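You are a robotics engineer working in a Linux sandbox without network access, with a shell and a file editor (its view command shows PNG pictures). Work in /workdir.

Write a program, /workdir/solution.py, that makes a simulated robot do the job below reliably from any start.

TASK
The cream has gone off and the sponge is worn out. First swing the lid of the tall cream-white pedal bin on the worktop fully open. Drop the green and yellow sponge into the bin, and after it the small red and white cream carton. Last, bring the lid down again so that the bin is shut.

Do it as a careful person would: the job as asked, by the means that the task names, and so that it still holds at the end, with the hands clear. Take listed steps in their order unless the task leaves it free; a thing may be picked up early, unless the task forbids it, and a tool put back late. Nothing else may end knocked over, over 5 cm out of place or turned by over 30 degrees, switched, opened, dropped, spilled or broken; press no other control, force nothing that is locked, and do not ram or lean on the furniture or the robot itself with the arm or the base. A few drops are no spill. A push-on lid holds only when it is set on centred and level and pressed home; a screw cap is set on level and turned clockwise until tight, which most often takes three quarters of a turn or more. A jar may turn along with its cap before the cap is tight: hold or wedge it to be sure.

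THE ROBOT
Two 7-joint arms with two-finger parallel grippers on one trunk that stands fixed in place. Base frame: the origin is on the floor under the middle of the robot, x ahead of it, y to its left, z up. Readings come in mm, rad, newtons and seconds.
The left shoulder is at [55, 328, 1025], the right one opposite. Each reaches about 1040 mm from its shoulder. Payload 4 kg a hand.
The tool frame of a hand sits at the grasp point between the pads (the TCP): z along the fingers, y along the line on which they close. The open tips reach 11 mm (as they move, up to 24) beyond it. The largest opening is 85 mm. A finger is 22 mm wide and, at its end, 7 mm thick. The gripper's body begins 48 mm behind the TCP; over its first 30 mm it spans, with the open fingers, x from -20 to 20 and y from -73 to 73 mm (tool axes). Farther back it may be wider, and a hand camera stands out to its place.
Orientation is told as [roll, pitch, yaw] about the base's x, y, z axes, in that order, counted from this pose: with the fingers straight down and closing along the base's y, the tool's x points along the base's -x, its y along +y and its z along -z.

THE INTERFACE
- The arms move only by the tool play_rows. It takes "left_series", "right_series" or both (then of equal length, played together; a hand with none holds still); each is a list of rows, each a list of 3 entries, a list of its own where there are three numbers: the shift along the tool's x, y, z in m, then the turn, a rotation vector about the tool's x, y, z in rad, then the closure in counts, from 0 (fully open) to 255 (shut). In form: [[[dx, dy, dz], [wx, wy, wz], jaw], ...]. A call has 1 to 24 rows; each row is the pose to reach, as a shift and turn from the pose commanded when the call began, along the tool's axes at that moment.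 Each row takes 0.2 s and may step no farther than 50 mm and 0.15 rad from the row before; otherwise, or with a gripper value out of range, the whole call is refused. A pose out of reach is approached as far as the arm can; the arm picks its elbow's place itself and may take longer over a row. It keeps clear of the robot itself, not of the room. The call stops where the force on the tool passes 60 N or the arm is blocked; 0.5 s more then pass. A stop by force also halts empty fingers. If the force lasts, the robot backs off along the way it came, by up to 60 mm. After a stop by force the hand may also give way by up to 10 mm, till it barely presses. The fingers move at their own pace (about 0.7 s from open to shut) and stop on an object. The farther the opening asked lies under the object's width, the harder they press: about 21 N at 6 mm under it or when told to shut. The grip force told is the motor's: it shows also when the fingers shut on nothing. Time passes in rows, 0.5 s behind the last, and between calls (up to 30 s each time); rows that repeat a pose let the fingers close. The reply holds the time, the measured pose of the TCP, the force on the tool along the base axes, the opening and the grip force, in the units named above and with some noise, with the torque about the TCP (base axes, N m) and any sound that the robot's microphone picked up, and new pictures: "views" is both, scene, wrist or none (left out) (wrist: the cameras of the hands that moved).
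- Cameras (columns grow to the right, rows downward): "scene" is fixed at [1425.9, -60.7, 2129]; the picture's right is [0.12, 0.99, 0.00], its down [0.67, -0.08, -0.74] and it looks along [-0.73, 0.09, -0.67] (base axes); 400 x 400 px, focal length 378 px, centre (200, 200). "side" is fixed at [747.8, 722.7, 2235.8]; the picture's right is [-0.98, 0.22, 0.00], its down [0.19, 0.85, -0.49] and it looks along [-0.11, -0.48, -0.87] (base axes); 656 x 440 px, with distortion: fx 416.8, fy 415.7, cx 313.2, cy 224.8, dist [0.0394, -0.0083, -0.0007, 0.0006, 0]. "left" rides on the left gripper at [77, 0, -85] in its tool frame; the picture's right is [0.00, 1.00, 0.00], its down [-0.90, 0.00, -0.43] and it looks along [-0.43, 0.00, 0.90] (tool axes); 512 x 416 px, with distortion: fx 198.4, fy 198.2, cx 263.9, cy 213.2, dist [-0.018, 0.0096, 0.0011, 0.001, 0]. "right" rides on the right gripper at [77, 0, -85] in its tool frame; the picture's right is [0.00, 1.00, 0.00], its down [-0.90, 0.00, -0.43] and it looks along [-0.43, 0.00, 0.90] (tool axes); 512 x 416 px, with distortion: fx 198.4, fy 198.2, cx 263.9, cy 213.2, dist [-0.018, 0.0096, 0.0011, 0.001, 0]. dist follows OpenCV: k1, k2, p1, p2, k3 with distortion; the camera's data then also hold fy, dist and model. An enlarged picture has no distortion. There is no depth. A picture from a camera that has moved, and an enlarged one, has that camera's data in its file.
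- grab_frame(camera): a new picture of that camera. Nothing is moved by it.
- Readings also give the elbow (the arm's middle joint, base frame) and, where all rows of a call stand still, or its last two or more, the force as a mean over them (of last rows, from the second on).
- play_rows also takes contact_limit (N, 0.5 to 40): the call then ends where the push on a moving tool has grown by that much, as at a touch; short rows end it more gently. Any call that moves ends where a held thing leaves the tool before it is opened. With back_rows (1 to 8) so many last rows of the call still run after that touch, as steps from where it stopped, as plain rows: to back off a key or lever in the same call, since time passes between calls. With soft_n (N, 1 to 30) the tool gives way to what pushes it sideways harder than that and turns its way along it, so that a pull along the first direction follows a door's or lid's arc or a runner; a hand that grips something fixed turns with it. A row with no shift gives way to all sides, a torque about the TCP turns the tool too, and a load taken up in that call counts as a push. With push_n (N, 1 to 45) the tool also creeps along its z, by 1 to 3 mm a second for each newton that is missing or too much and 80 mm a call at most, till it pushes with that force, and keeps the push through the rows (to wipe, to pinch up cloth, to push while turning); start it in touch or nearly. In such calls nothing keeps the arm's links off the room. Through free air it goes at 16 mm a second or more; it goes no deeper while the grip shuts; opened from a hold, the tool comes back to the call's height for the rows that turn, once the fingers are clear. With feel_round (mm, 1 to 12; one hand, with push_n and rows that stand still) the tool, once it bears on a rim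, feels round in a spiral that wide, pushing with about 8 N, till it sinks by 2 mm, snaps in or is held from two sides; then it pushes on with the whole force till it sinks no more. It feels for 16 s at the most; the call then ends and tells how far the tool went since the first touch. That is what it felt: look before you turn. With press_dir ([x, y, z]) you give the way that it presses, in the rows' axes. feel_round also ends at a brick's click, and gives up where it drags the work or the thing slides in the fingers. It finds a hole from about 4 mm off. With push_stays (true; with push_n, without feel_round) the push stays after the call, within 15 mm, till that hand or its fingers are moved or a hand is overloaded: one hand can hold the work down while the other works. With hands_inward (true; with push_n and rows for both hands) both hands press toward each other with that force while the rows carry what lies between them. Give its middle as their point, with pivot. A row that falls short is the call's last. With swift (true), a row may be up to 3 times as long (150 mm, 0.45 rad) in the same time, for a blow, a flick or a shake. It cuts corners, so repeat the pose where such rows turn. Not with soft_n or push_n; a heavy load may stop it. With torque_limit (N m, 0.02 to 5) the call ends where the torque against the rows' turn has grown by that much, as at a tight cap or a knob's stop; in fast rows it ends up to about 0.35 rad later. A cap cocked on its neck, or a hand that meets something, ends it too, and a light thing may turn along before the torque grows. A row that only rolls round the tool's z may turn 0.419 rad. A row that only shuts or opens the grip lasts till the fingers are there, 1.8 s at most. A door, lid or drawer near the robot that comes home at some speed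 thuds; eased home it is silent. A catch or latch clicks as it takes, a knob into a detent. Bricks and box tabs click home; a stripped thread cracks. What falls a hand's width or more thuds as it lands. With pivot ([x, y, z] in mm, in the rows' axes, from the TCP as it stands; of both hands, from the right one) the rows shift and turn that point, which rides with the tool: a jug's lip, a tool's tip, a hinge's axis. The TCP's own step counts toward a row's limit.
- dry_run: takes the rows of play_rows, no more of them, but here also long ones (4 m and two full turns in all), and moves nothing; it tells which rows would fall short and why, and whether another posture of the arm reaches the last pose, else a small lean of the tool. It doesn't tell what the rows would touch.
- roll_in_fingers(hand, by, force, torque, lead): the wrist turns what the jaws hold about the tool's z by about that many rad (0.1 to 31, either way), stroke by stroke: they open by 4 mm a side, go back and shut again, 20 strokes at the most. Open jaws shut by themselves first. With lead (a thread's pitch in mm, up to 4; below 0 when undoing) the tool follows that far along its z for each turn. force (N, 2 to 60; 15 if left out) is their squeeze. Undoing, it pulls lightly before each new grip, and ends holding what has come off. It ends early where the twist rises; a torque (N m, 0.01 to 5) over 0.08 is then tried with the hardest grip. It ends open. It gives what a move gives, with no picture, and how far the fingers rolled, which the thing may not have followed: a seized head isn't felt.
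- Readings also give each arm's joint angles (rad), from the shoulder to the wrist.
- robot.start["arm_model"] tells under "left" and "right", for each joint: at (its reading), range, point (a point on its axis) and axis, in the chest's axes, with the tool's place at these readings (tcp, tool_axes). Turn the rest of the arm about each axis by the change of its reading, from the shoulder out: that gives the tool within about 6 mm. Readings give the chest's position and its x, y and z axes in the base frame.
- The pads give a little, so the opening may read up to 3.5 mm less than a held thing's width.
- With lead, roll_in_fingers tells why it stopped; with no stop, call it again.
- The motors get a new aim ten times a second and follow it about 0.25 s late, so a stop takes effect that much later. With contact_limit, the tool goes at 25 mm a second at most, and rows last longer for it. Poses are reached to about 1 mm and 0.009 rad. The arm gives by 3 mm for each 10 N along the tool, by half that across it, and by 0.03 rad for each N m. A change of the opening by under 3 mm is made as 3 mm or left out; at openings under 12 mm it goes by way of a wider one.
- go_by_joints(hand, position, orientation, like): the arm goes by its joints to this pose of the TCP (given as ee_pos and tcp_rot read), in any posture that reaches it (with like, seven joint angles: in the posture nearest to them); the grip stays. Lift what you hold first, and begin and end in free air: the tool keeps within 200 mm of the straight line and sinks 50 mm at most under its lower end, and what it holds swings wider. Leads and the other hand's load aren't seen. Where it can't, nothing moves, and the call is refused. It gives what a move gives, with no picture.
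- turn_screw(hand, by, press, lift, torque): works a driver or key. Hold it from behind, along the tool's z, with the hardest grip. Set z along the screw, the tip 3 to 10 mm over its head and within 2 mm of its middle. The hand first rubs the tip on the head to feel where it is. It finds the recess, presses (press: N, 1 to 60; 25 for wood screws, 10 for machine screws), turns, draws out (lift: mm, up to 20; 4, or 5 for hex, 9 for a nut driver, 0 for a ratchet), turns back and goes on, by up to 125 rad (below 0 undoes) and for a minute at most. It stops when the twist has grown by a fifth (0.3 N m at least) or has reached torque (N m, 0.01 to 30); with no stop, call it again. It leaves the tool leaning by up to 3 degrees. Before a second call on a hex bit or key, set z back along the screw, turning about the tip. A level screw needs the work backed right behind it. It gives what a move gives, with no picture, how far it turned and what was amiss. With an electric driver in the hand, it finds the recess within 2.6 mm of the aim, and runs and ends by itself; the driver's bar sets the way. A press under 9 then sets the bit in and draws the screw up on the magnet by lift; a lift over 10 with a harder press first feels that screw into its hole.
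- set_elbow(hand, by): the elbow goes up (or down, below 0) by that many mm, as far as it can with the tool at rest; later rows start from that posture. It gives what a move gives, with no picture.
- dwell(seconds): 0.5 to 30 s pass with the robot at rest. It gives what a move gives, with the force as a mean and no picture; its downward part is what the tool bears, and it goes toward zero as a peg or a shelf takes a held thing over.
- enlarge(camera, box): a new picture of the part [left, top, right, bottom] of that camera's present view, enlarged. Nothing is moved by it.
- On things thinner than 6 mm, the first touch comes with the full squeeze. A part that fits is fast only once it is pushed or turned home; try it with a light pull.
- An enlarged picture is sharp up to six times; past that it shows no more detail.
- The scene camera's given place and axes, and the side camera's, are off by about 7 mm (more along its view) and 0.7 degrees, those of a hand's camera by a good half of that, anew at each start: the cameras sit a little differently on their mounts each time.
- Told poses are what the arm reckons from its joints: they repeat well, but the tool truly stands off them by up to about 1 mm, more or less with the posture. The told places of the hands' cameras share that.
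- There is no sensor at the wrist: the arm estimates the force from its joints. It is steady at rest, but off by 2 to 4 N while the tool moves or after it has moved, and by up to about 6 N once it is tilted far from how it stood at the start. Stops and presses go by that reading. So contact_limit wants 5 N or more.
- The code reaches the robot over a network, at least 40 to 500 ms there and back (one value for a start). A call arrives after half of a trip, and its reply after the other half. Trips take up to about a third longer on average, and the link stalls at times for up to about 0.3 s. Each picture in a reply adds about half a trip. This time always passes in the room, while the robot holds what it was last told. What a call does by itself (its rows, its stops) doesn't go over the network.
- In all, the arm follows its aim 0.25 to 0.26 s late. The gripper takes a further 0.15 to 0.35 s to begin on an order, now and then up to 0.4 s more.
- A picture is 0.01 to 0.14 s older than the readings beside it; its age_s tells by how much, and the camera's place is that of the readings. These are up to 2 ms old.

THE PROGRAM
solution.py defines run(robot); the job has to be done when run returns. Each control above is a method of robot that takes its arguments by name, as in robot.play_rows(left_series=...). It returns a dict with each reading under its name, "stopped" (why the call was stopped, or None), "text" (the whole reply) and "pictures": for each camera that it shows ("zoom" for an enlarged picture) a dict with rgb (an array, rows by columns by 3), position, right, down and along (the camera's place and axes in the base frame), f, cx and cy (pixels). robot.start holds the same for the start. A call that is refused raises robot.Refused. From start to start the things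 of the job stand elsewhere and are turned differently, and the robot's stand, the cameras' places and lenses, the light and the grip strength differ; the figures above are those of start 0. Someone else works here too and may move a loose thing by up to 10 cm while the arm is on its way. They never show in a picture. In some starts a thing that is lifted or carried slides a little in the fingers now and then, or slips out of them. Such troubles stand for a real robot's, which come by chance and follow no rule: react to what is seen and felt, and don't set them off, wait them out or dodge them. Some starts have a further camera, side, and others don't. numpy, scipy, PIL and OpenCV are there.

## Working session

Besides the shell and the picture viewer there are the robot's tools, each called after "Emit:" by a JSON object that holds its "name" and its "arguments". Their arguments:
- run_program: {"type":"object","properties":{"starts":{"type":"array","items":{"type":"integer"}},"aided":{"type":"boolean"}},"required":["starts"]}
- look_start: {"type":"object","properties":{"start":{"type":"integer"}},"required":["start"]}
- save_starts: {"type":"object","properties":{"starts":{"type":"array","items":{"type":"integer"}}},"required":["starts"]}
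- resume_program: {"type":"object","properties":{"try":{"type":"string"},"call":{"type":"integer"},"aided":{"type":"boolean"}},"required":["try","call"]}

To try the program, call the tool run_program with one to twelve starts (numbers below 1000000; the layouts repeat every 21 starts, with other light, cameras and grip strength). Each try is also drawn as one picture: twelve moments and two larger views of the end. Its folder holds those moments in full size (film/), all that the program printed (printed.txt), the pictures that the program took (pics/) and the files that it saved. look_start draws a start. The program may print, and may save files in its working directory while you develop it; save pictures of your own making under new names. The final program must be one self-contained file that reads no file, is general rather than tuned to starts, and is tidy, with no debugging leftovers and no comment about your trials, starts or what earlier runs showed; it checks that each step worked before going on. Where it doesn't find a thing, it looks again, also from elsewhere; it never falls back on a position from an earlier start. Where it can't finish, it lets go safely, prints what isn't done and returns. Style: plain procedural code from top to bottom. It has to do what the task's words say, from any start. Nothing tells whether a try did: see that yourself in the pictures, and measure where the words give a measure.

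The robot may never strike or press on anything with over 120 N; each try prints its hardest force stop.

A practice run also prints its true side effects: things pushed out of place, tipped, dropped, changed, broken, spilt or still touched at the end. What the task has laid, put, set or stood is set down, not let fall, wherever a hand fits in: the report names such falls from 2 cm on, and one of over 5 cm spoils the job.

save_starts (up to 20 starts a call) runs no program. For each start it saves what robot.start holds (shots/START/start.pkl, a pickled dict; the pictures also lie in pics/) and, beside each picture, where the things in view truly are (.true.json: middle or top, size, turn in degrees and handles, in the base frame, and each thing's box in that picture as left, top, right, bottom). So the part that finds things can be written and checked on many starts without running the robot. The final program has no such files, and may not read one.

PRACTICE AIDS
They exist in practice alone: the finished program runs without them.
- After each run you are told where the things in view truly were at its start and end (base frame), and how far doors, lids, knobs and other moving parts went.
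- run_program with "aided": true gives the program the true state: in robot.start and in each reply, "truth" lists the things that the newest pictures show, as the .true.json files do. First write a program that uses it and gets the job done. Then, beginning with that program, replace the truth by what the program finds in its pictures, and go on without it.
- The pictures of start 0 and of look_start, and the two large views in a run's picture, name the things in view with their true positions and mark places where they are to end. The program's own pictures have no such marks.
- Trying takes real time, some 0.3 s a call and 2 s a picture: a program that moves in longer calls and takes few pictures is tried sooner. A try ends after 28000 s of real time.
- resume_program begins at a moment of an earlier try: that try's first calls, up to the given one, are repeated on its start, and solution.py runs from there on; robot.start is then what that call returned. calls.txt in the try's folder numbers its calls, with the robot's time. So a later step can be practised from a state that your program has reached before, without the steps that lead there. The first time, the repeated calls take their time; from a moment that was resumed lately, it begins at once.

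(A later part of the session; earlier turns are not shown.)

```bash
cd /workdir/dev && cat build.sh && wc -l p*.py && cat p0_head.py p1_kin.py
```

```text
cd /workdir/dev
cat p0_head.py p1_kin.py p2_move.py p3_plan.py p4_see.py p5_things.py p6_job.py > core.py
if [ "$1" = spy ]; then cat core.py spy.py aid.py $2 > ../solution.py; else grep -v 'DEBUG\.' core.py > ../solution.py; fi
python3 -m pyflakes ../solution.py 2>/dev/null; wc -l ../solution.py
   99 p0_head.py
  289 p1_kin.py
  132 p2_move.py
  223 p3_plan.py
  303 p4_see.py
  175 p5_things.py
  258 p6_job.py
 1479 total
"""Open the pedal bin by its tab, drop in the sponge and then the cream carton, and shut it.

Lengths are in mm and angles in rad, in the base frame unless said otherwise. A pose is a
position and a matrix whose columns are the tool's axes.
"""
import itertools

import cv2
import numpy as np
from scipy.ndimage import map_coordinates
from scipy.spatial.transform import Rotation

HANDS = ("left", "right")
UP = np.array([0.0, 0.0, 1.0])
TOOL_DOWN = np.diag([-1.0, 1.0, -1.0])

WORKTOP = 900.0
OVER_CLUTTER = WORKTOP + 125  # only the bin stands much higher than this
ROOMY = 55.0  # clearance wanted for moves by the joints

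BIN_RADIUS = 124.0
BIN_RIM = WORKTOP + 345
HINGE_Z = BIN_RIM + 4
LID_OPEN = np.radians(94)
TAB_REACH = 147.0  # from the middle of the lid
TAB_HALF_WIDTH = 37.0
FORK_PLAY = np.radians(1.8)  # by which the lid lags behind the fingers that lift it

FULL_OPENING = 85.0
TIP_REACH = 23.0  # of nearly shut fingers, beyond the TCP
CAMERA_PLACE = np.array([77.0, 0.0, -85.0])  # in the tool frame
FIXED_MOUNT_ERROR = [4.5, 4.5, 8, 0.008, 0.008, 0.008]  # shift and turn, in the camera's axes
HAND_MOUNT_ERROR = [2.5, 2.5, 3, 0.0045, 0.0045, 0.0045]

ARM = {}  # kinematic model of each arm
NOW = {}  # latest readings
JAW = {}  # closure last ordered for each hand
MOUNT = {}  # correction found for each camera's mount
WORLD = {}  # the bin's place, how far off that may be, and the lid's angle
RNG = np.random.default_rng(0)


# ---------------------------------------------------------------- geometry

def unit(v):
    v = np.asarray(v, float)
    return v / np.linalg.norm(v, axis=-1, keepdims=True)


def heading(angle):
    return np.stack([np.cos(angle), np.sin(angle), np.zeros_like(angle)], -1)


def azimuth(v):
    return np.arctan2(v[..., 1], v[..., 0])


def wrap(angle, period=2 * np.pi):
    return (angle + period / 2) % period - period / 2


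def turn(vector):
    return Rotation.from_rotvec(vector).as_matrix()


def turn_vector(matrix):
    return Rotation.from_matrix(matrix).as_rotvec()


def tool_axes(z, x):
    """Tool axes with the fingers along z and the camera on the side of x."""
    z = unit(z)
    x = unit(x - z * np.dot(x, z))
    return np.column_stack([x, np.cross(z, x), z])


def steps_through(poses, step, step_turn):
    """Poses at even steps along the straight moves from the first pose through the others."""
    out = []
    for (p0, r0), (p1, r1) in zip(poses, poses[1:]):
        w = turn_vector(r0.T @ r1)
        n = int(max(np.linalg.norm(p1 - p0) / step, np.linalg.norm(w) / step_turn)) + 1
        share = np.arange(1, n + 1)[:, None] / n
        out += zip(p0 + share * (p1 - p0), r0 @ turn(share * w))
    return out


def lid_frame(place, angle):
    """Middle of the lid and its axes (to the tab, along the hinge, out of the dome).

    The bin's place is (x, y, heading of its front). The angle may be an array.
    """
    front = heading(place[2])
    cos, sin = np.cos(angle)[..., None], np.sin(angle)[..., None]
    radial, normal = front * cos + UP * sin, UP * cos - front * sin
    hinge = np.array([place[0], place[1], HINGE_Z]) - 125 * front
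    return hinge + 125 * radial, np.stack([radial, np.cross(normal, radial), normal], -1)


# ---------------------------------------------------------------- the arms

def load_arms(start):
    chest, axes = np.array(start["chest position"]), np.array(start["chest axes"]).T
    for hand, model in start["arm_model"].items():
        joint_axes = unit(np.array(model["axis"]) @ axes.T)
        points = np.array(model["point"] + [model["tcp"]]) @ axes.T + chest
        cross = np.array([np.cross(np.eye(3), a) for a in joint_axes])
        ARM[hand] = {
            "at": np.array(model["at"]), "range": np.array(model["range"]).T, "axes": joint_axes,
            "foot": points[0], "shoulder": points[1], "links": np.diff(points, axis=0),
            "cross": cross, "cross2": cross @ cross,
            "tool": Rotation.from_matrix(axes @ np.array(model["tool_axes"]).T).as_matrix()}


def forward(hand, q):
    """For rows of joint angles: TCP, tool axes, a point on each joint and each joint's axis."""
    arm = ARM[hand]
    change = (np.atleast_2d(q) - arm["at"])[..., None, None]
    turns = np.eye(3) + np.sin(change) * arm["cross"] + (1 - np.cos(change)) * arm["cross2"]
    r = np.tile(np.eye(3), (len(turns), 1, 1))
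    p = np.tile(arm["foot"], (len(turns), 1))
    points, axes = [], []
    for j in range(7):
        points.append(p)
        axes.append(r @ arm["axes"][j])
        r = r @ turns[:, j]
        p = p + r @ arm["links"][j]
    return p, r @ arm["tool"], np.stack(points, 1), np.stack(axes, 1)


def solve(hand, q, p, r, rounds, spare=0.0):
    """Least joint motion from each row of q toward its pose, and whether it gets there."""
    low, high = ARM[hand]["range"]
    for k in range(rounds + 1):
        at_p, at_r, points, axes = forward(hand, q)
        error = np.hstack([(p - at_p) / 400, turn_vector(r @ at_r.transpose(0, 2, 1))])
        if k == rounds:
            return q, np.linalg.norm(error, axis=1) < 0.004
        jacobian = np.concatenate([np.cross(axes, at_p[:, None] - points) / 400, axes], 2)
        square = jacobian.transpose(0, 2, 1) @ jacobian + 5e-4 * np.eye(6)
        change = (jacobian @ np.linalg.solve(square, error[..., None]))[..., 0]
        change /= np.maximum(1, np.abs(change).max(1, keepdims=True) / 0.5)
        q = np.clip(q + change, low + spare, high - spare)


def postures(hand, poses, tries):
    """Various postures that reach the poses, each with the number of its pose."""
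    p, r = (np.array(part) for part in zip(*poses))
    wrist = p - 310 * r[:, :, 2]
    near = np.flatnonzero(np.linalg.norm(wrist - ARM[hand]["shoulder"], axis=1) < 730)
    if not len(near):
        return np.zeros((0, 7)), near
    which = np.repeat(near, tries)
    seeds = joints(hand) + RNG.normal(0, 1, (len(which), 7)) * [0.9, 0.7, 1.2, 0.4, 1.5, 1.0, 1.8]
    seeds[::tries] = joints(hand)
    q, reached = solve(hand, np.clip(seeds, *ARM[hand]["range"]), p[which], r[which], 30, 0.15)
    return q[reached], which[reached]


def follow(hand, q, paths):
    """Joints along each path of poses as the arm itself would take them, and their strain."""
    low, high = ARM[hand]["range"]
    trail, fine = [q], np.ones(len(q), bool)
    for p, r in zip(paths[0].swapaxes(0, 1), paths[1].swapaxes(0, 1)):
        q, reached = solve(hand, q, p, r, 3)
        trail.append(q)
        fine &= reached
    trail = np.stack(trail, 1)
    spare = np.minimum(trail - low, high - trail).min(2)
    jump = np.abs(np.diff(trail, axis=1)).max(axis=(1, 2))
    fine &= (spare.min(1) >= np.minimum(0.08, spare[:, 0])) & (jump < 0.5)
    strain = 24 * np.maximum(0, 0.55 - spare.min(1)) ** 2 + 6 * np.maximum(0, jump - 0.2)
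    return trail, np.where(fine, strain, np.inf)


def stack_paths(paths):
    """Paths of poses as two arrays, the short ones padded with their last pose."""
    n = max(map(len, paths))
    padded = [path + path[-1:] * (n - len(path)) for path in paths]
    return tuple(np.array([[pose[k] for pose in path] for path in padded]) for k in (0, 1))


# ---------------------------------------------------------------- clearance

def arm_balls(hand, q, opening=None):
    """Balls that cover the arm: 0-4 upper arm, 5-8 forearm, 9-10 wrist, the last 4 fingers."""
    p, r, points, _ = forward(hand, q)
    shoulder, elbow, wrist = points[:, 1], points[:, 3], points[:, 5]
    arm = [shoulder + (elbow - shoulder) * k / 4 for k in range(5)]
    arm += [elbow + (wrist - elbow) * k / 4 for k in range(1, 5)]
    y = (opening or NOW[hand + "_gripper_width"]) / 2
    on_tool = np.array([
        [0, 0, -240, 52], [0, 0, -175, 50], [0, 0, -120, 44], [0, 0, -75, 28],
        [82, -32, -97, 26], [82, 32, -97, 26], [0, -30 - y / 2, -62, 24], [0, 30 + y / 2, -62, 24],
        [0, -y - 12, -28, 16], [0, y + 12, -28, 16], [0, -y - 3, 0, 12], [0, y + 3, 0, 12]])
    centres = np.concatenate([np.stack(arm, 1), p[:, None] + on_tool[:, :3] @ r.swapaxes(1, 2)], 1)
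    return centres, np.concatenate([[68, 58, 55, 58, 68, 56, 50, 52, 60], on_tool[:, 3]])


def box_gap(offsets, half):
    out = np.abs(offsets) - half
    return np.linalg.norm(np.maximum(out, 0), axis=-1) + np.minimum(out.max(-1), 0)


def drum_gap(offsets, radius, bottom, top):
    flat = np.stack([np.hypot(offsets[..., 0], offsets[..., 1]),
                     offsets[..., 2] - (top + bottom) / 2], -1)
    return box_gap(flat, [radius, (top - bottom) / 2])


def bin_gap(points, angle):
    """Distance of rows of points from the bin, with its lid at one angle or one for each row."""
    place = WORLD["bin"]
    body = (points - [place[0], place[1], 0]) @ lid_frame(place, 0.0)[1]
    middle, axes = lid_frame(place, np.broadcast_to(angle, len(points)))
    lid = (points - middle[:, None]) @ axes
    return np.minimum.reduce([
        drum_gap(body, BIN_RADIUS + 2, WORKTOP, BIN_RIM),
        box_gap(body - [145, 0, WORKTOP + 25], [28, 42, 25]),
        drum_gap(lid, BIN_RADIUS, -4, 14), drum_gap(lid, 100, 0, 32),
        box_gap(lid - [130, 0, 2], [TAB_REACH - 130, 40, 3])])


def clearance(hand, q, angle=None, opening=None, low=False, at_tab=False, load=None):
    """Least gap between the arm and anything else, for each row of joint angles.

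    low: the hand may come down to the worktop. at_tab: its fingers may touch the lid.
    load: balls (tool frame) that cover what the hand holds.
    """
    centres, radii = arm_balls(hand, q, opening)
    floor = centres[..., 2] - radii - OVER_CLUTTER
    if low:
        floor[:, 11:] += OVER_CLUTTER - WORKTOP - 10
    gaps = [floor[:, 4:-4 if low else None] + 15]
    to_bin = bin_gap(centres, WORLD["lid"] if angle is None else angle) - radii - WORLD["doubt"]
    gaps.append(to_bin[:, :-4] + 10 if at_tab else to_bin)
    gaps.append(drum_gap(centres - [-50, 0, 0], 35, 700, 1500) - radii)
    gaps.append(box_gap(centres - [-45, 0, 1550], [100, 110, 70]) - radii)
    gaps.append(drum_gap(centres[:, 4:] - ARM[hand]["shoulder"], 55, -300, 50) - radii[4:])
    own = np.linalg.norm(centres[:, 10:, None] - centres[:, None, 1:4], axis=-1)
    gaps.append((own - radii[1:4]).min(-1) - radii[10:])
    other, other_radii = arm_balls(other_hand(hand), joints(other_hand(hand)))
    for centre, radius in zip(other[0], other_radii):
        gaps.append(np.linalg.norm(centres - centre, axis=-1) - radii - radius - 15)
    if load is not None:
        p, r, _, _ = forward(hand, q)
        held = p[:, None] + load[:, :3] @ r.swapaxes(1, 2)
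        gaps.append(bin_gap(held, WORLD["lid"]) - load[:, 3])
        if not low:
            gaps.append(held[..., 2] - load[:, 3] - OVER_CLUTTER + 15)
    return np.min([gap.min(1) for gap in gaps], axis=0)


def crowding(hand, trails, need, angles=None, **how):
    """Cost of passing close to things along each trail of joints; endless under `need`."""
    n, m = trails.shape[:2]
    if not n:
        return np.zeros(0)
    angle = None if angles is None else np.tile(angles, n)
    gap = clearance(hand, trails.reshape(-1, 7), angle, **how).reshape(n, m).min(1)
    return np.where(gap >= need, np.maximum(0, need + 35 - gap) / 25, np.inf)


def elbow_rise(hand, q):
    """Height of the elbow over the line from shoulder to wrist. Joint moves keep it positive."""
    points = forward(hand, q)[2]
    upper, line = points[:, 3] - points[:, 1], unit(points[:, 5] - points[:, 1])
    return upper[:, 2] - line[:, 2] * (upper * line).sum(1)


def effort(hand, q):
    """Cost of going to each posture by the joints."""
    rise = elbow_rise(hand, q)
    cost = 0.25 * np.linalg.norm(q - joints(hand), axis=1) + np.maximum(0, 50 - rise) / 60
    return np.where(rise > 5, cost, np.inf)


def repetition(hand, q, tried):
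    """Cost of each posture for being like one that has already failed."""
    return sum(3 * (np.abs(q - other).max(1) < 0.6) for used, other in tried if used == hand)


def ways_out(hand, q, **how):
    """A posture and those that straight moves of the tool reach from it, with their costs."""
    p, r = pose_of(hand, q)
    ways = [d for d in itertools.product((-1, 0, 1), repeat=3) if any(d)]
    ways = unit(ways + [-r[:, 2], (ARM[hand]["shoulder"] - p) * [1, 1, 0]])
    shifts = np.vstack([ways * far for far in (40, 90, 150, 230, 320)])
    paths = stack_paths([[(p + shift * k / 10, r) for k in range(1, 11)] for shift in shifts])
    trails, cost = follow(hand, np.tile(q, (len(shifts), 1)), paths)
    gaps = clearance(hand, trails.reshape(-1, 7), **how).reshape(len(shifts), -1)
    cost += 0.3 + np.linalg.norm(shifts, axis=1) / 200 + np.maximum(0, 100 - gaps[:, -1]) / 40
    cost[(gaps.min(1) < np.minimum(gaps[:, 0] - 2, 25)) | (gaps[:, -1] < ROOMY)] = np.inf
    return np.vstack([q, trails[:, -1]]), np.append(max(0, ROOMY - gaps[0, 0]) / 3, cost)


def joint_distance(a, b):
    return np.linalg.norm((a - b) * [1.5, 1.5, 1.0, 1.2, 0.7, 0.7, 0.4], axis=-1)


def free_stretch(a, b, is_free):
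    """The postures on the joint move from a to b, up to the first that is not free."""
    line = np.linspace(a, b, int(joint_distance(a, b) / 0.04) + 2)
    free = is_free(line)
    return line if free.all() else line[:free.argmin()]


def is_open(a, b, is_free):
    stretch = free_stretch(a, b, is_free)
    return len(stretch) > 0 and np.allclose(stretch[-1], b)


def grow_trees(hand, firsts, lasts, is_free):
    """Corners of a way from one set of postures to another, by two random trees, or None."""
    trees = [[[q] for q in firsts], [[q] for q in lasts]]  # each entry: the way from a root
    for k in range(1200):
        target = firsts[0] + (lasts[0] - firsts[0]) * RNG.random()
        target += RNG.normal(0, RNG.uniform(0.2, 1.2), 7)
        target = np.clip(target, *(ARM[hand]["range"] + [[0.3], [-0.3]]))
        for second, tree in enumerate(trees[::1 if k % 2 else -1]):
            way = tree[joint_distance(np.array([way[-1] for way in tree]), target).argmin()]
            stretch = free_stretch(way[-1], target, is_free)
            if len(stretch) < 4:
                break
            tree.append(way + [stretch[-1]])
            if second and np.allclose(stretch[-1], target):
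                return trees[0][-1] + trees[1][-1][-2::-1]
            target = stretch[-1]
    return None


def pull_tight(way, is_free):
    """Shorten a way in joint space by dropping corners or drawing them in."""
    for _ in range(4):
        for k in range(len(way) - 2, 0, -1):
            before, corner, after = way[k - 1:k + 2]
            if is_open(before, after, is_free):
                del way[k]
                continue
            for share in (0.6, 0.3, 0.15):
                q = corner + share * ((before + after) / 2 - corner)
                if is_open(before, q, is_free) and is_open(q, after, is_free):
                    way[k] = q
                    break
    return way


def find_route(hand, goal, barred, **how):
    """Corners of a free way in joint space, or None. It passes none of the barred postures.

    From or to a cramped posture, it begins or ends a straight move of the tool away from it.
    """
    ends = np.array([joints(hand), goal])
    end_gaps, end_rises = clearance(hand, ends, **how), elbow_rise(hand, ends)

    def is_free(q):
        away = np.abs(q[:, None] - ends).max(-1)
        need = np.minimum(ROOMY - 10, (end_gaps - 3 + 50 * away).min(1))
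        rise = np.minimum(0, (end_rises - 15 + 40 * away).min(1))
        free = (clearance(hand, q, **how) >= need) & (elbow_rise(hand, q) >= rise)
        for posture in barred:
            free &= np.abs(q - posture).max(1) > 0.2
        return free

    sets = []
    for end in ends:
        q, cost = ways_out(hand, end, **how)
        cost[~is_free(q)] = np.inf
        best = [k for k in np.argsort(cost)[:25] if cost[k] < cost.min() + 2]
        if not best:
            return None
        sets.append((q[best], cost[best]))
    (firsts, first_cost), (lasts, last_cost) = sets
    cost = first_cost[:, None] + last_cost + joint_distance(firsts[:, None], lasts)
    for a, b in zip(*np.unravel_index(np.argsort(cost, axis=None)[:80], cost.shape)):
        if is_open(firsts[a], lasts[b], is_free):
            return [firsts[a], lasts[b]]
    way = grow_trees(hand, firsts, lasts, is_free)
    return way and pull_tight(way, is_free)


def foresee(hand, poses, need, angles=None, **how):
    """Posture in which the arm would end if it went through these poses now, or None."""
    trail, cost = follow(hand, joints(hand)[None], stack_paths([poses]))
    cost += crowding(hand, trail[:, 1:], need, angles, **how)
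    return trail[0, -1] if cost[0] < np.inf else None
```

```bash
cd /workdir/dev && cat p2_move.py p3_plan.py
```

```text
# ---------------------------------------------------------------- moving

def note(reply):
    NOW.update(reply)
    return reply


def other_hand(hand):
    return HANDS[hand == "left"]


def joints(hand):
    return np.array(NOW[hand + "_joint angles"])


def tool_pose(hand):
    r = Rotation.from_euler("xyz", NOW[hand + "_tcp_rot"]).as_matrix() @ TOOL_DOWN
    return np.array(NOW[hand + "_ee_pos"]), r


def set_opening(robot, hand, opening):
    """Open or shut the fingers and return the opening they reach."""
    JAW[hand] = int(round(255 * (1 - opening / FULL_OPENING)))
    note(robot.play_rows(**{hand + "_series": [[[0, 0, 0], [0, 0, 0], JAW[hand]]]}))
    return NOW[hand + "_gripper_width"]


def holds(hand):
    """Whether the fingers press on something. They are never told to shut on each other."""
    return NOW[hand + "_gripper_force"] > 2


def glide(robot, hand, poses, step=35, step_turn=0.1, **limits):
    """Move the tool on straight lines through the poses; true if it arrives."""
    way = steps_through([tool_pose(hand)] + poses, step, step_turn)
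    for first in range(0, len(way), 24):
        p, r = tool_pose(hand)
        part = way[first:first + 24]
        rows = [[(r.T @ (to_p - p) / 1000).tolist(), turn_vector(r.T @ to_r).tolist(), JAW[hand]]
                for to_p, to_r in part]
        try:
            reply = note(robot.play_rows(**{hand + "_series": rows}, **limits))
        except robot.Refused:
            return False
        if reply["stopped"] or np.linalg.norm(tool_pose(hand)[0] - part[-1][0]) > 10:
            return False
    return True


def retrace(robot, hand, poses, step):
    """Take the tool back to the beginning of a way on which it has stopped."""
    way = poses[:1] + steps_through(poses, 12, 0.06)
    gaps = [np.linalg.norm(p - tool_pose(hand)[0]) for p, _ in way]
    return glide(robot, hand, way[np.argmin(gaps):0:-2] + way[:1], step=step)


def pose_of(hand, q):
    p, r, _, _ = forward(hand, q)
    return p[0], r[0]


def glide_to_posture(robot, hand, goal, within, **how):
    """Move the tool straight to a posture's pose if that is free and ends near the posture."""
    need = min(25, clearance(hand, np.array([joints(hand), goal]), **how).min() - 6)
    pose = pose_of(hand, goal)
    end = foresee(hand, steps_through([tool_pose(hand), pose], 25, 0.08), need, **how)
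    return end is not None and np.abs(end - goal).max() < within and glide(robot, hand, [pose])


def go_by_joints(robot, hand, goal, barred, **how):
    """Go to a posture in short legs in joint space. A leg that goes wrong is barred."""
    first = joints(hand)
    for q in np.linspace(first, goal, int(np.abs(goal - first).max() / 1.1) + 2)[1:]:
        p, r = pose_of(hand, q)
        orientation = Rotation.from_matrix(r @ TOOL_DOWN).as_euler("xyz")
        try:
            note(robot.go_by_joints(hand=hand, position=p.tolist(),
                                    orientation=orientation.tolist(), like=q.tolist()))
        except robot.Refused:
            if not glide_to_posture(robot, hand, q, 0.35, **how):
                barred.append(joints(hand))
        if np.abs(joints(hand) - q).max() > 0.35:
            barred.append(q)
            return False
    return True


def is_at(hand, q):
    """Whether the tool stands at the pose of this posture."""
    (p, r), (to_p, to_r) = tool_pose(hand), pose_of(hand, q)
    return np.linalg.norm(p - to_p) < 8 and np.linalg.norm(turn_vector(r.T @ to_r)) < 0.04


def travel(robot, hand, goal, **how):
    """Take the arm through free air to a posture; true if the tool gets to its pose."""
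    barred = []
    for _ in range(5):
        if glide_to_posture(robot, hand, goal, 0.3, **how):
            return True
        route = find_route(hand, goal, barred, **how)
        if route is None:
            return False
        if is_at(hand, route[0]) or glide_to_posture(robot, hand, route[0], 0.35, **how):
            if all(go_by_joints(robot, hand, q, barred, **how) for q in route[1:]):
                if not is_at(hand, goal):
                    glide_to_posture(robot, hand, goal, 0.8, **how)
            if is_at(hand, goal):
                return True
    return False


def raise_hands(robot):
    """Draw both hands back toward the shoulders and up above the bin's height."""
    for hand in HANDS:
        p, r = tool_pose(hand)
        back = unit((ARM[hand]["shoulder"] - p) * [1, 1, 0])
        drawn = p + 45 * back
        raised = np.array([drawn[0], drawn[1], max(p[2], BIN_RIM + 105)])
        tilted = turn(0.6 * np.cross(back, -UP)) @ r
        glide(robot, hand, [(drawn, r), (raised, tilted)], step_turn=0.08)


def rest(robot, hand):
    """Fold an arm up and outward, clear of the lid's swing and of the other arm's work."""
    options = np.array([[outward, -0.5, 0, 1.6, 0, 1.2, 0] for outward in (-0.7, -1.3, -1.9, 0)])
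    room = np.min([clearance(hand, options, a) for a in np.linspace(0, LID_OPEN, 4)], axis=0)
    for q in options[np.argsort(-np.minimum(room, 130), kind="stable")[:2]]:
        if np.abs(joints(hand) - q).max() < 0.35 or travel(robot, hand, q):
            return True
    return False


# ---------------------------------------------------------------- plans

def fork_depth(tilt):
    """How much of the tab lies between the fingers."""
    return 22 + 18 * np.sin(tilt)


def fork_opening(style):
    return max(26, fork_depth(style["tilt"]) * np.sin(style["tilt"]) + 19)


def fork_pose(style, angle, back=0.0):
    """Pose with the tab loose between the fingers, for the lid at this angle.

    The hand comes from one side of the tab. As the lid rises its swing toward the front goes
    from one value to another, and it tilts toward the lid's underside to stay within reach.
    """
    share = min(angle / LID_OPEN, 1)
    swing = style["swing"][0] + share * (style["swing"][1] - style["swing"][0])
    tilt, side = style["tilt"] * share ** 2, style["side"]
    inward = np.array([-np.sin(swing), side * np.cos(swing), 0])
    outward = np.array([np.cos(swing), side * np.sin(swing), 0])
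    z = inward * np.cos(tilt) + UP * np.sin(tilt)
    depth = fork_depth(tilt)
    tip = np.array([BIN_RADIUS + 6, side * (depth - TAB_HALF_WIDTH), 2]) + 11 * outward
    p = tip - inward * depth / 2 + z * (depth / 2 * np.cos(tilt) - TIP_REACH - back)
    middle, axes = lid_frame(WORLD["bin"], angle)
    return middle + axes @ p, axes @ tool_axes(z, outward)


def fork_path(style, opening):
    """Lid angles and poses for going in at the tab, swinging the lid and drawing out."""
    first, last = WORLD["lid"], (LID_OPEN + FORK_PLAY) * opening
    stages = [(first, 70), (first, 35)] + [(angle, 0) for angle in np.linspace(first, last, 15)]
    stages += [(last, 35), (last, 70)]
    angles = np.minimum([angle for angle, _ in stages], LID_OPEN)
    return angles, [fork_pose(style, *stage) for stage in stages]


def plan_swing(opening, tried):
    """The best way to swing the lid as (hand, style, first posture), or None.

    The postures are sought at the open end of the swing, where there are the fewest.
    """
    ends = [(0, 0), (20, 0), (40, 0), (-12, 0), (0, 15), (20, 15), (0, 30), (-12, 30), (0, 42),
            (-12, 42), (-12, 52)]
    styles = [{"side": side, "swing": np.radians([first, last]), "tilt": np.radians(tilt)}
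              for side in (1, -1) for first in (0, 25, 50, 75) for last, tilt in ends]
    order = -1 if opening else 1
    angles = fork_path(styles[0], opening)[0][::order]
    paths = stack_paths([fork_path(style, opening)[1][::order] for style in styles])
    price = np.array([2.5 * s["tilt"] + 0.5 * abs(s["swing"][0] - s["swing"][1]) for s in styles])
    plans = []
    for hand in HANDS:
        q, which = postures(hand, list(zip(paths[0][:, 2], paths[1][:, 2])), 24)
        if not len(q):
            continue
        q = follow(hand, q, [part[which][:, 1::-1] for part in paths])[0][:, -1]
        trails, cost = follow(hand, q, [part[which] for part in paths])
        trails, first = trails[:, 1:], trails[:, -1 if opening else 1]
        cost += price[which] + effort(hand, first) + repetition(hand, first, tried)
        best = np.argsort(cost)[:150]
        cost = cost[best] + crowding(hand, trails[best], 12, angles, opening=45, at_tab=True)
        plans += [(c, hand, styles[which[k]], first[k]) for c, k in zip(cost, best) if c < np.inf]
    return min(plans, key=lambda plan: plan[0])[1:] if plans else None


def grasp_poses(thing):
    """Poses that grip a thing, each with its price and the distance to come in from."""
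    centre, axes, size = thing["centre"], thing["axes"], thing["size"]
    top = 2 * centre[2] - WORKTOP
    tall = top > WORKTOP + 80
    height = max(top - 19, WORKTOP + 27)
    out = []
    for k, sign in itertools.product(range(3), (1, -1)):
        if abs(axes[2, k]) > 0.5 or size[k] > 70:
            continue
        y = sign * axes[:, k]
        upright = tool_axes(-UP, np.cross(y, -UP))
        for lean, slant in itertools.product((0, 15, -15, 30, -30, 45, -45), (0, 10, -10, 20, -20)):
            if tall and abs(slant) > 10:
                continue
            r = upright @ turn(np.radians([0, lean, 0])) @ turn(np.radians([slant, 0, 0]))
            rise = 0 if tall else 35 * np.sin(np.radians(abs(slant))) + abs(lean) / 15
            p = np.array([centre[0], centre[1], height + rise])
            if not tall:
                p -= r[:, 2] * [8, 8, 0]
            back = max(OVER_CLUTTER + 75 - p[2], 115 * -r[2, 2]) / -r[2, 2]
            out.append((p, r, abs(lean) / (60 if tall else 30) + abs(slant) / 8, back))
    return out


def load_balls(thing, p, r):
    """Balls in the tool frame that cover a thing gripped at this pose."""
    size = np.sort(thing["size"])
    along = thing["axes"][:, np.argmax(thing["size"])] * (size[2] - size[0]) / 2
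    centres = (thing["centre"] + np.outer([-1, 0, 1], along) - p) @ r
    return np.column_stack([centres, np.full(3, np.hypot(size[0], size[1]) / 2 + 6)])


def ways_round_lid(start, hand):
    """Short lines over the worktop from a point to the bin's axis that pass the open lid."""
    goal = np.array([*WORLD["bin"][:2], 0])
    front, sideways, _ = lid_frame(WORLD["bin"], 0.0)[1].T
    sideways = sideways * np.sign(sideways @ (ARM[hand]["shoulder"] - goal))
    lines = []
    for room in (60, 85, 115):
        behind, beside, before = (goal + along * front + (BIN_RADIUS + room) * sideways
                                  for along in (-175 - room / 2, -140, -120 + room / 2))
        for vias in ([], [before], [beside], [behind, before]):
            line = np.array([start * [1, 1, 0]] + vias + [goal])
            probe = np.vstack([np.linspace(a, b, 12) for a, b in zip(line, line[1:])])
            gaps = bin_gap(probe[None] + (HINGE_Z + 125) * UP, LID_OPEN)[0]
            if gaps.min() > min(0.8 * room, gaps[0] - 5):
                if vias or not lines:
                    lines.append(line)
                break
    return lines


def plan_carry(hand, q, load):
    """Cost and corner poses of the best way from a posture to over the open bin, or None."""
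    p, r = pose_of(hand, q)
    reach_down = np.max(load[:, 3] - load[:, :3] @ r[2])
    clear = p + UP * max(0, OVER_CLUTTER + 20 + reach_down - p[2])
    toward = azimuth(WORLD["bin"] - ARM[hand]["shoulder"])
    corners, prices = [], []
    for (rank, line), dip, swing, roll in itertools.product(
            enumerate(ways_round_lid(p + r @ load[1, :3], hand)),
            np.radians([60, 45, 30, 15]), np.radians([0, 30, -30]), np.radians(range(0, 360, 30))):
        z = heading(toward + swing) * np.cos(dip) - UP * np.sin(dip)
        end = tool_axes(z, UP) @ turn([0, 0, roll])
        twist = np.linalg.norm(turn_vector(r.T @ end))
        if abs(end[2, 1]) > 0.45 or twist > 2.1:
            continue
        level = BIN_RIM + 35 + max(np.max(load[:, 3] - load[:, :3] @ end[2]), 45)
        way = [(point - end @ load[1, :3] * [1, 1, 0] + level * UP, end) for point in line]
        price = 0.3 * rank + 0.6 * twist + abs(end[2, 1])
        corners.append([(p, r)] + way)
        prices.append(price)
        if len(way) > 2:
            corners.append([(p, r), (clear, r)] + way[1:])
            prices.append(price + 0.3)
    if not corners:
        return None
    paths = stack_paths([steps_through(way, 45, 0.13) for way in corners])
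    trails, cost = follow(hand, np.tile(q, (len(corners), 1)), paths)
    cost += prices
    best = np.flatnonzero(cost < np.inf)
    cost = cost[best] + crowding(hand, trails[best], 8, opening=60, low=True, load=load)
    return (cost.min(), corners[best[cost.argmin()]][1:]) if np.any(cost < np.inf) else None


def plan_grasp(thing, tried):
    """The best way to take a thing from which it can be carried to the bin, or None."""
    grasps = grasp_poses(thing)
    paths = stack_paths([[(p - r[:, 2] * back * k / 4, r) for k in range(1, 5)]
                         for p, r, _, back in grasps])
    options = []
    for hand in HANDS:
        q, which = postures(hand, [grasp[:2] for grasp in grasps], 14)
        if not len(q):
            continue
        trails, cost = follow(hand, q, [part[which] for part in paths])
        cost += np.array([grasp[2] for grasp in grasps])[which] + effort(hand, trails[:, -1])
        cost += repetition(hand, trails[:, -1], tried)
        best = np.argsort(cost)[:200]
        cost = cost[best] + crowding(hand, trails[best], 8, opening=FULL_OPENING, low=True)
        options += [(c, hand, which[k], trails[k]) for c, k in zip(cost, best) if c < np.inf]
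    plans, weighed = [], []
    for cost, hand, k, trail in sorted(options, key=lambda option: option[0]):
        if len(weighed) >= (6 if plans else 30):
            break
        if any(hand == h and np.abs(trail[0] - q).max() < 0.5 for h, q in weighed):
            continue
        weighed.append((hand, trail[0]))
        p, r, _, back = grasps[k]
        lifted = solve(hand, trail[:1], p + 50 * UP, r, 6)[0][0]
        carry = plan_carry(hand, lifted, load_balls(thing, p, r))
        if carry:
            plans.append((cost + carry[0], hand, trail[-1], (p, r, back)))
    return min(plans, key=lambda plan: plan[0])[1:] if plans else None


def viewpoints(target, bearing, height, distance):
    """Poses whose camera sees the target from about this bearing and height, with prices."""
    out = []
    for off, rise, far, roll in itertools.product((0, 20, -20, 45, -45), (0, 15, -15),
                                                  (1, 0.8, 1.3), (0, 45, -45)):
        up = height + np.radians(rise)
        sight = -heading(bearing + np.radians(off)) * np.cos(up) - UP * np.sin(up)
        r = tool_axes(sight, UP) @ turn([0, 0, np.radians(roll)]) @ turn([0, 0.12, 0])
        price = abs(off) / 25 + abs(rise) / 20 + 3 * abs(far - 1) + abs(roll) / 60
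        out.append((target - sight * distance * far - r @ CAMERA_PLACE, r, price))
    return out


def viewpoints_over_bin():
    """Poses whose camera sees the floor of the open bin between the fingers, with prices."""
    out = []
    for swing, dip, rise in itertools.product(range(-75, 76, 25), (55, 45, 35), (190, 240)):
        ahead = heading(azimuth(WORLD["bin"]) + np.radians(swing))
        r = tool_axes(ahead * np.cos(np.radians(dip)) - UP * np.sin(np.radians(dip)), UP)
        eye = np.append(WORLD["bin"][:2], BIN_RIM + rise) - 85 * ahead
        out.append((eye - r @ CAMERA_PLACE, r, (55 - dip) / 20))
    return out


def go_to_view(robot, hands, views):
    """Take one of the hands to the best of the viewpoints; returns that hand, or None."""
    options = []
    for hand in hands:
        q, which = postures(hand, [view[:2] for view in views], 6)
        cost = np.array([view[2] for view in views])[which] + effort(hand, q)
        cost += crowding(hand, q[:, None], ROOMY - 15)
        options += [(cost[k], hand, q[k]) for k in np.argsort(cost)[:3] if cost[k] < np.inf]
    for _, hand, q in sorted(options, key=lambda option: option[0]):
        if travel(robot, hand, q):
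            return hand
        rest(robot, hand)
    return None
```

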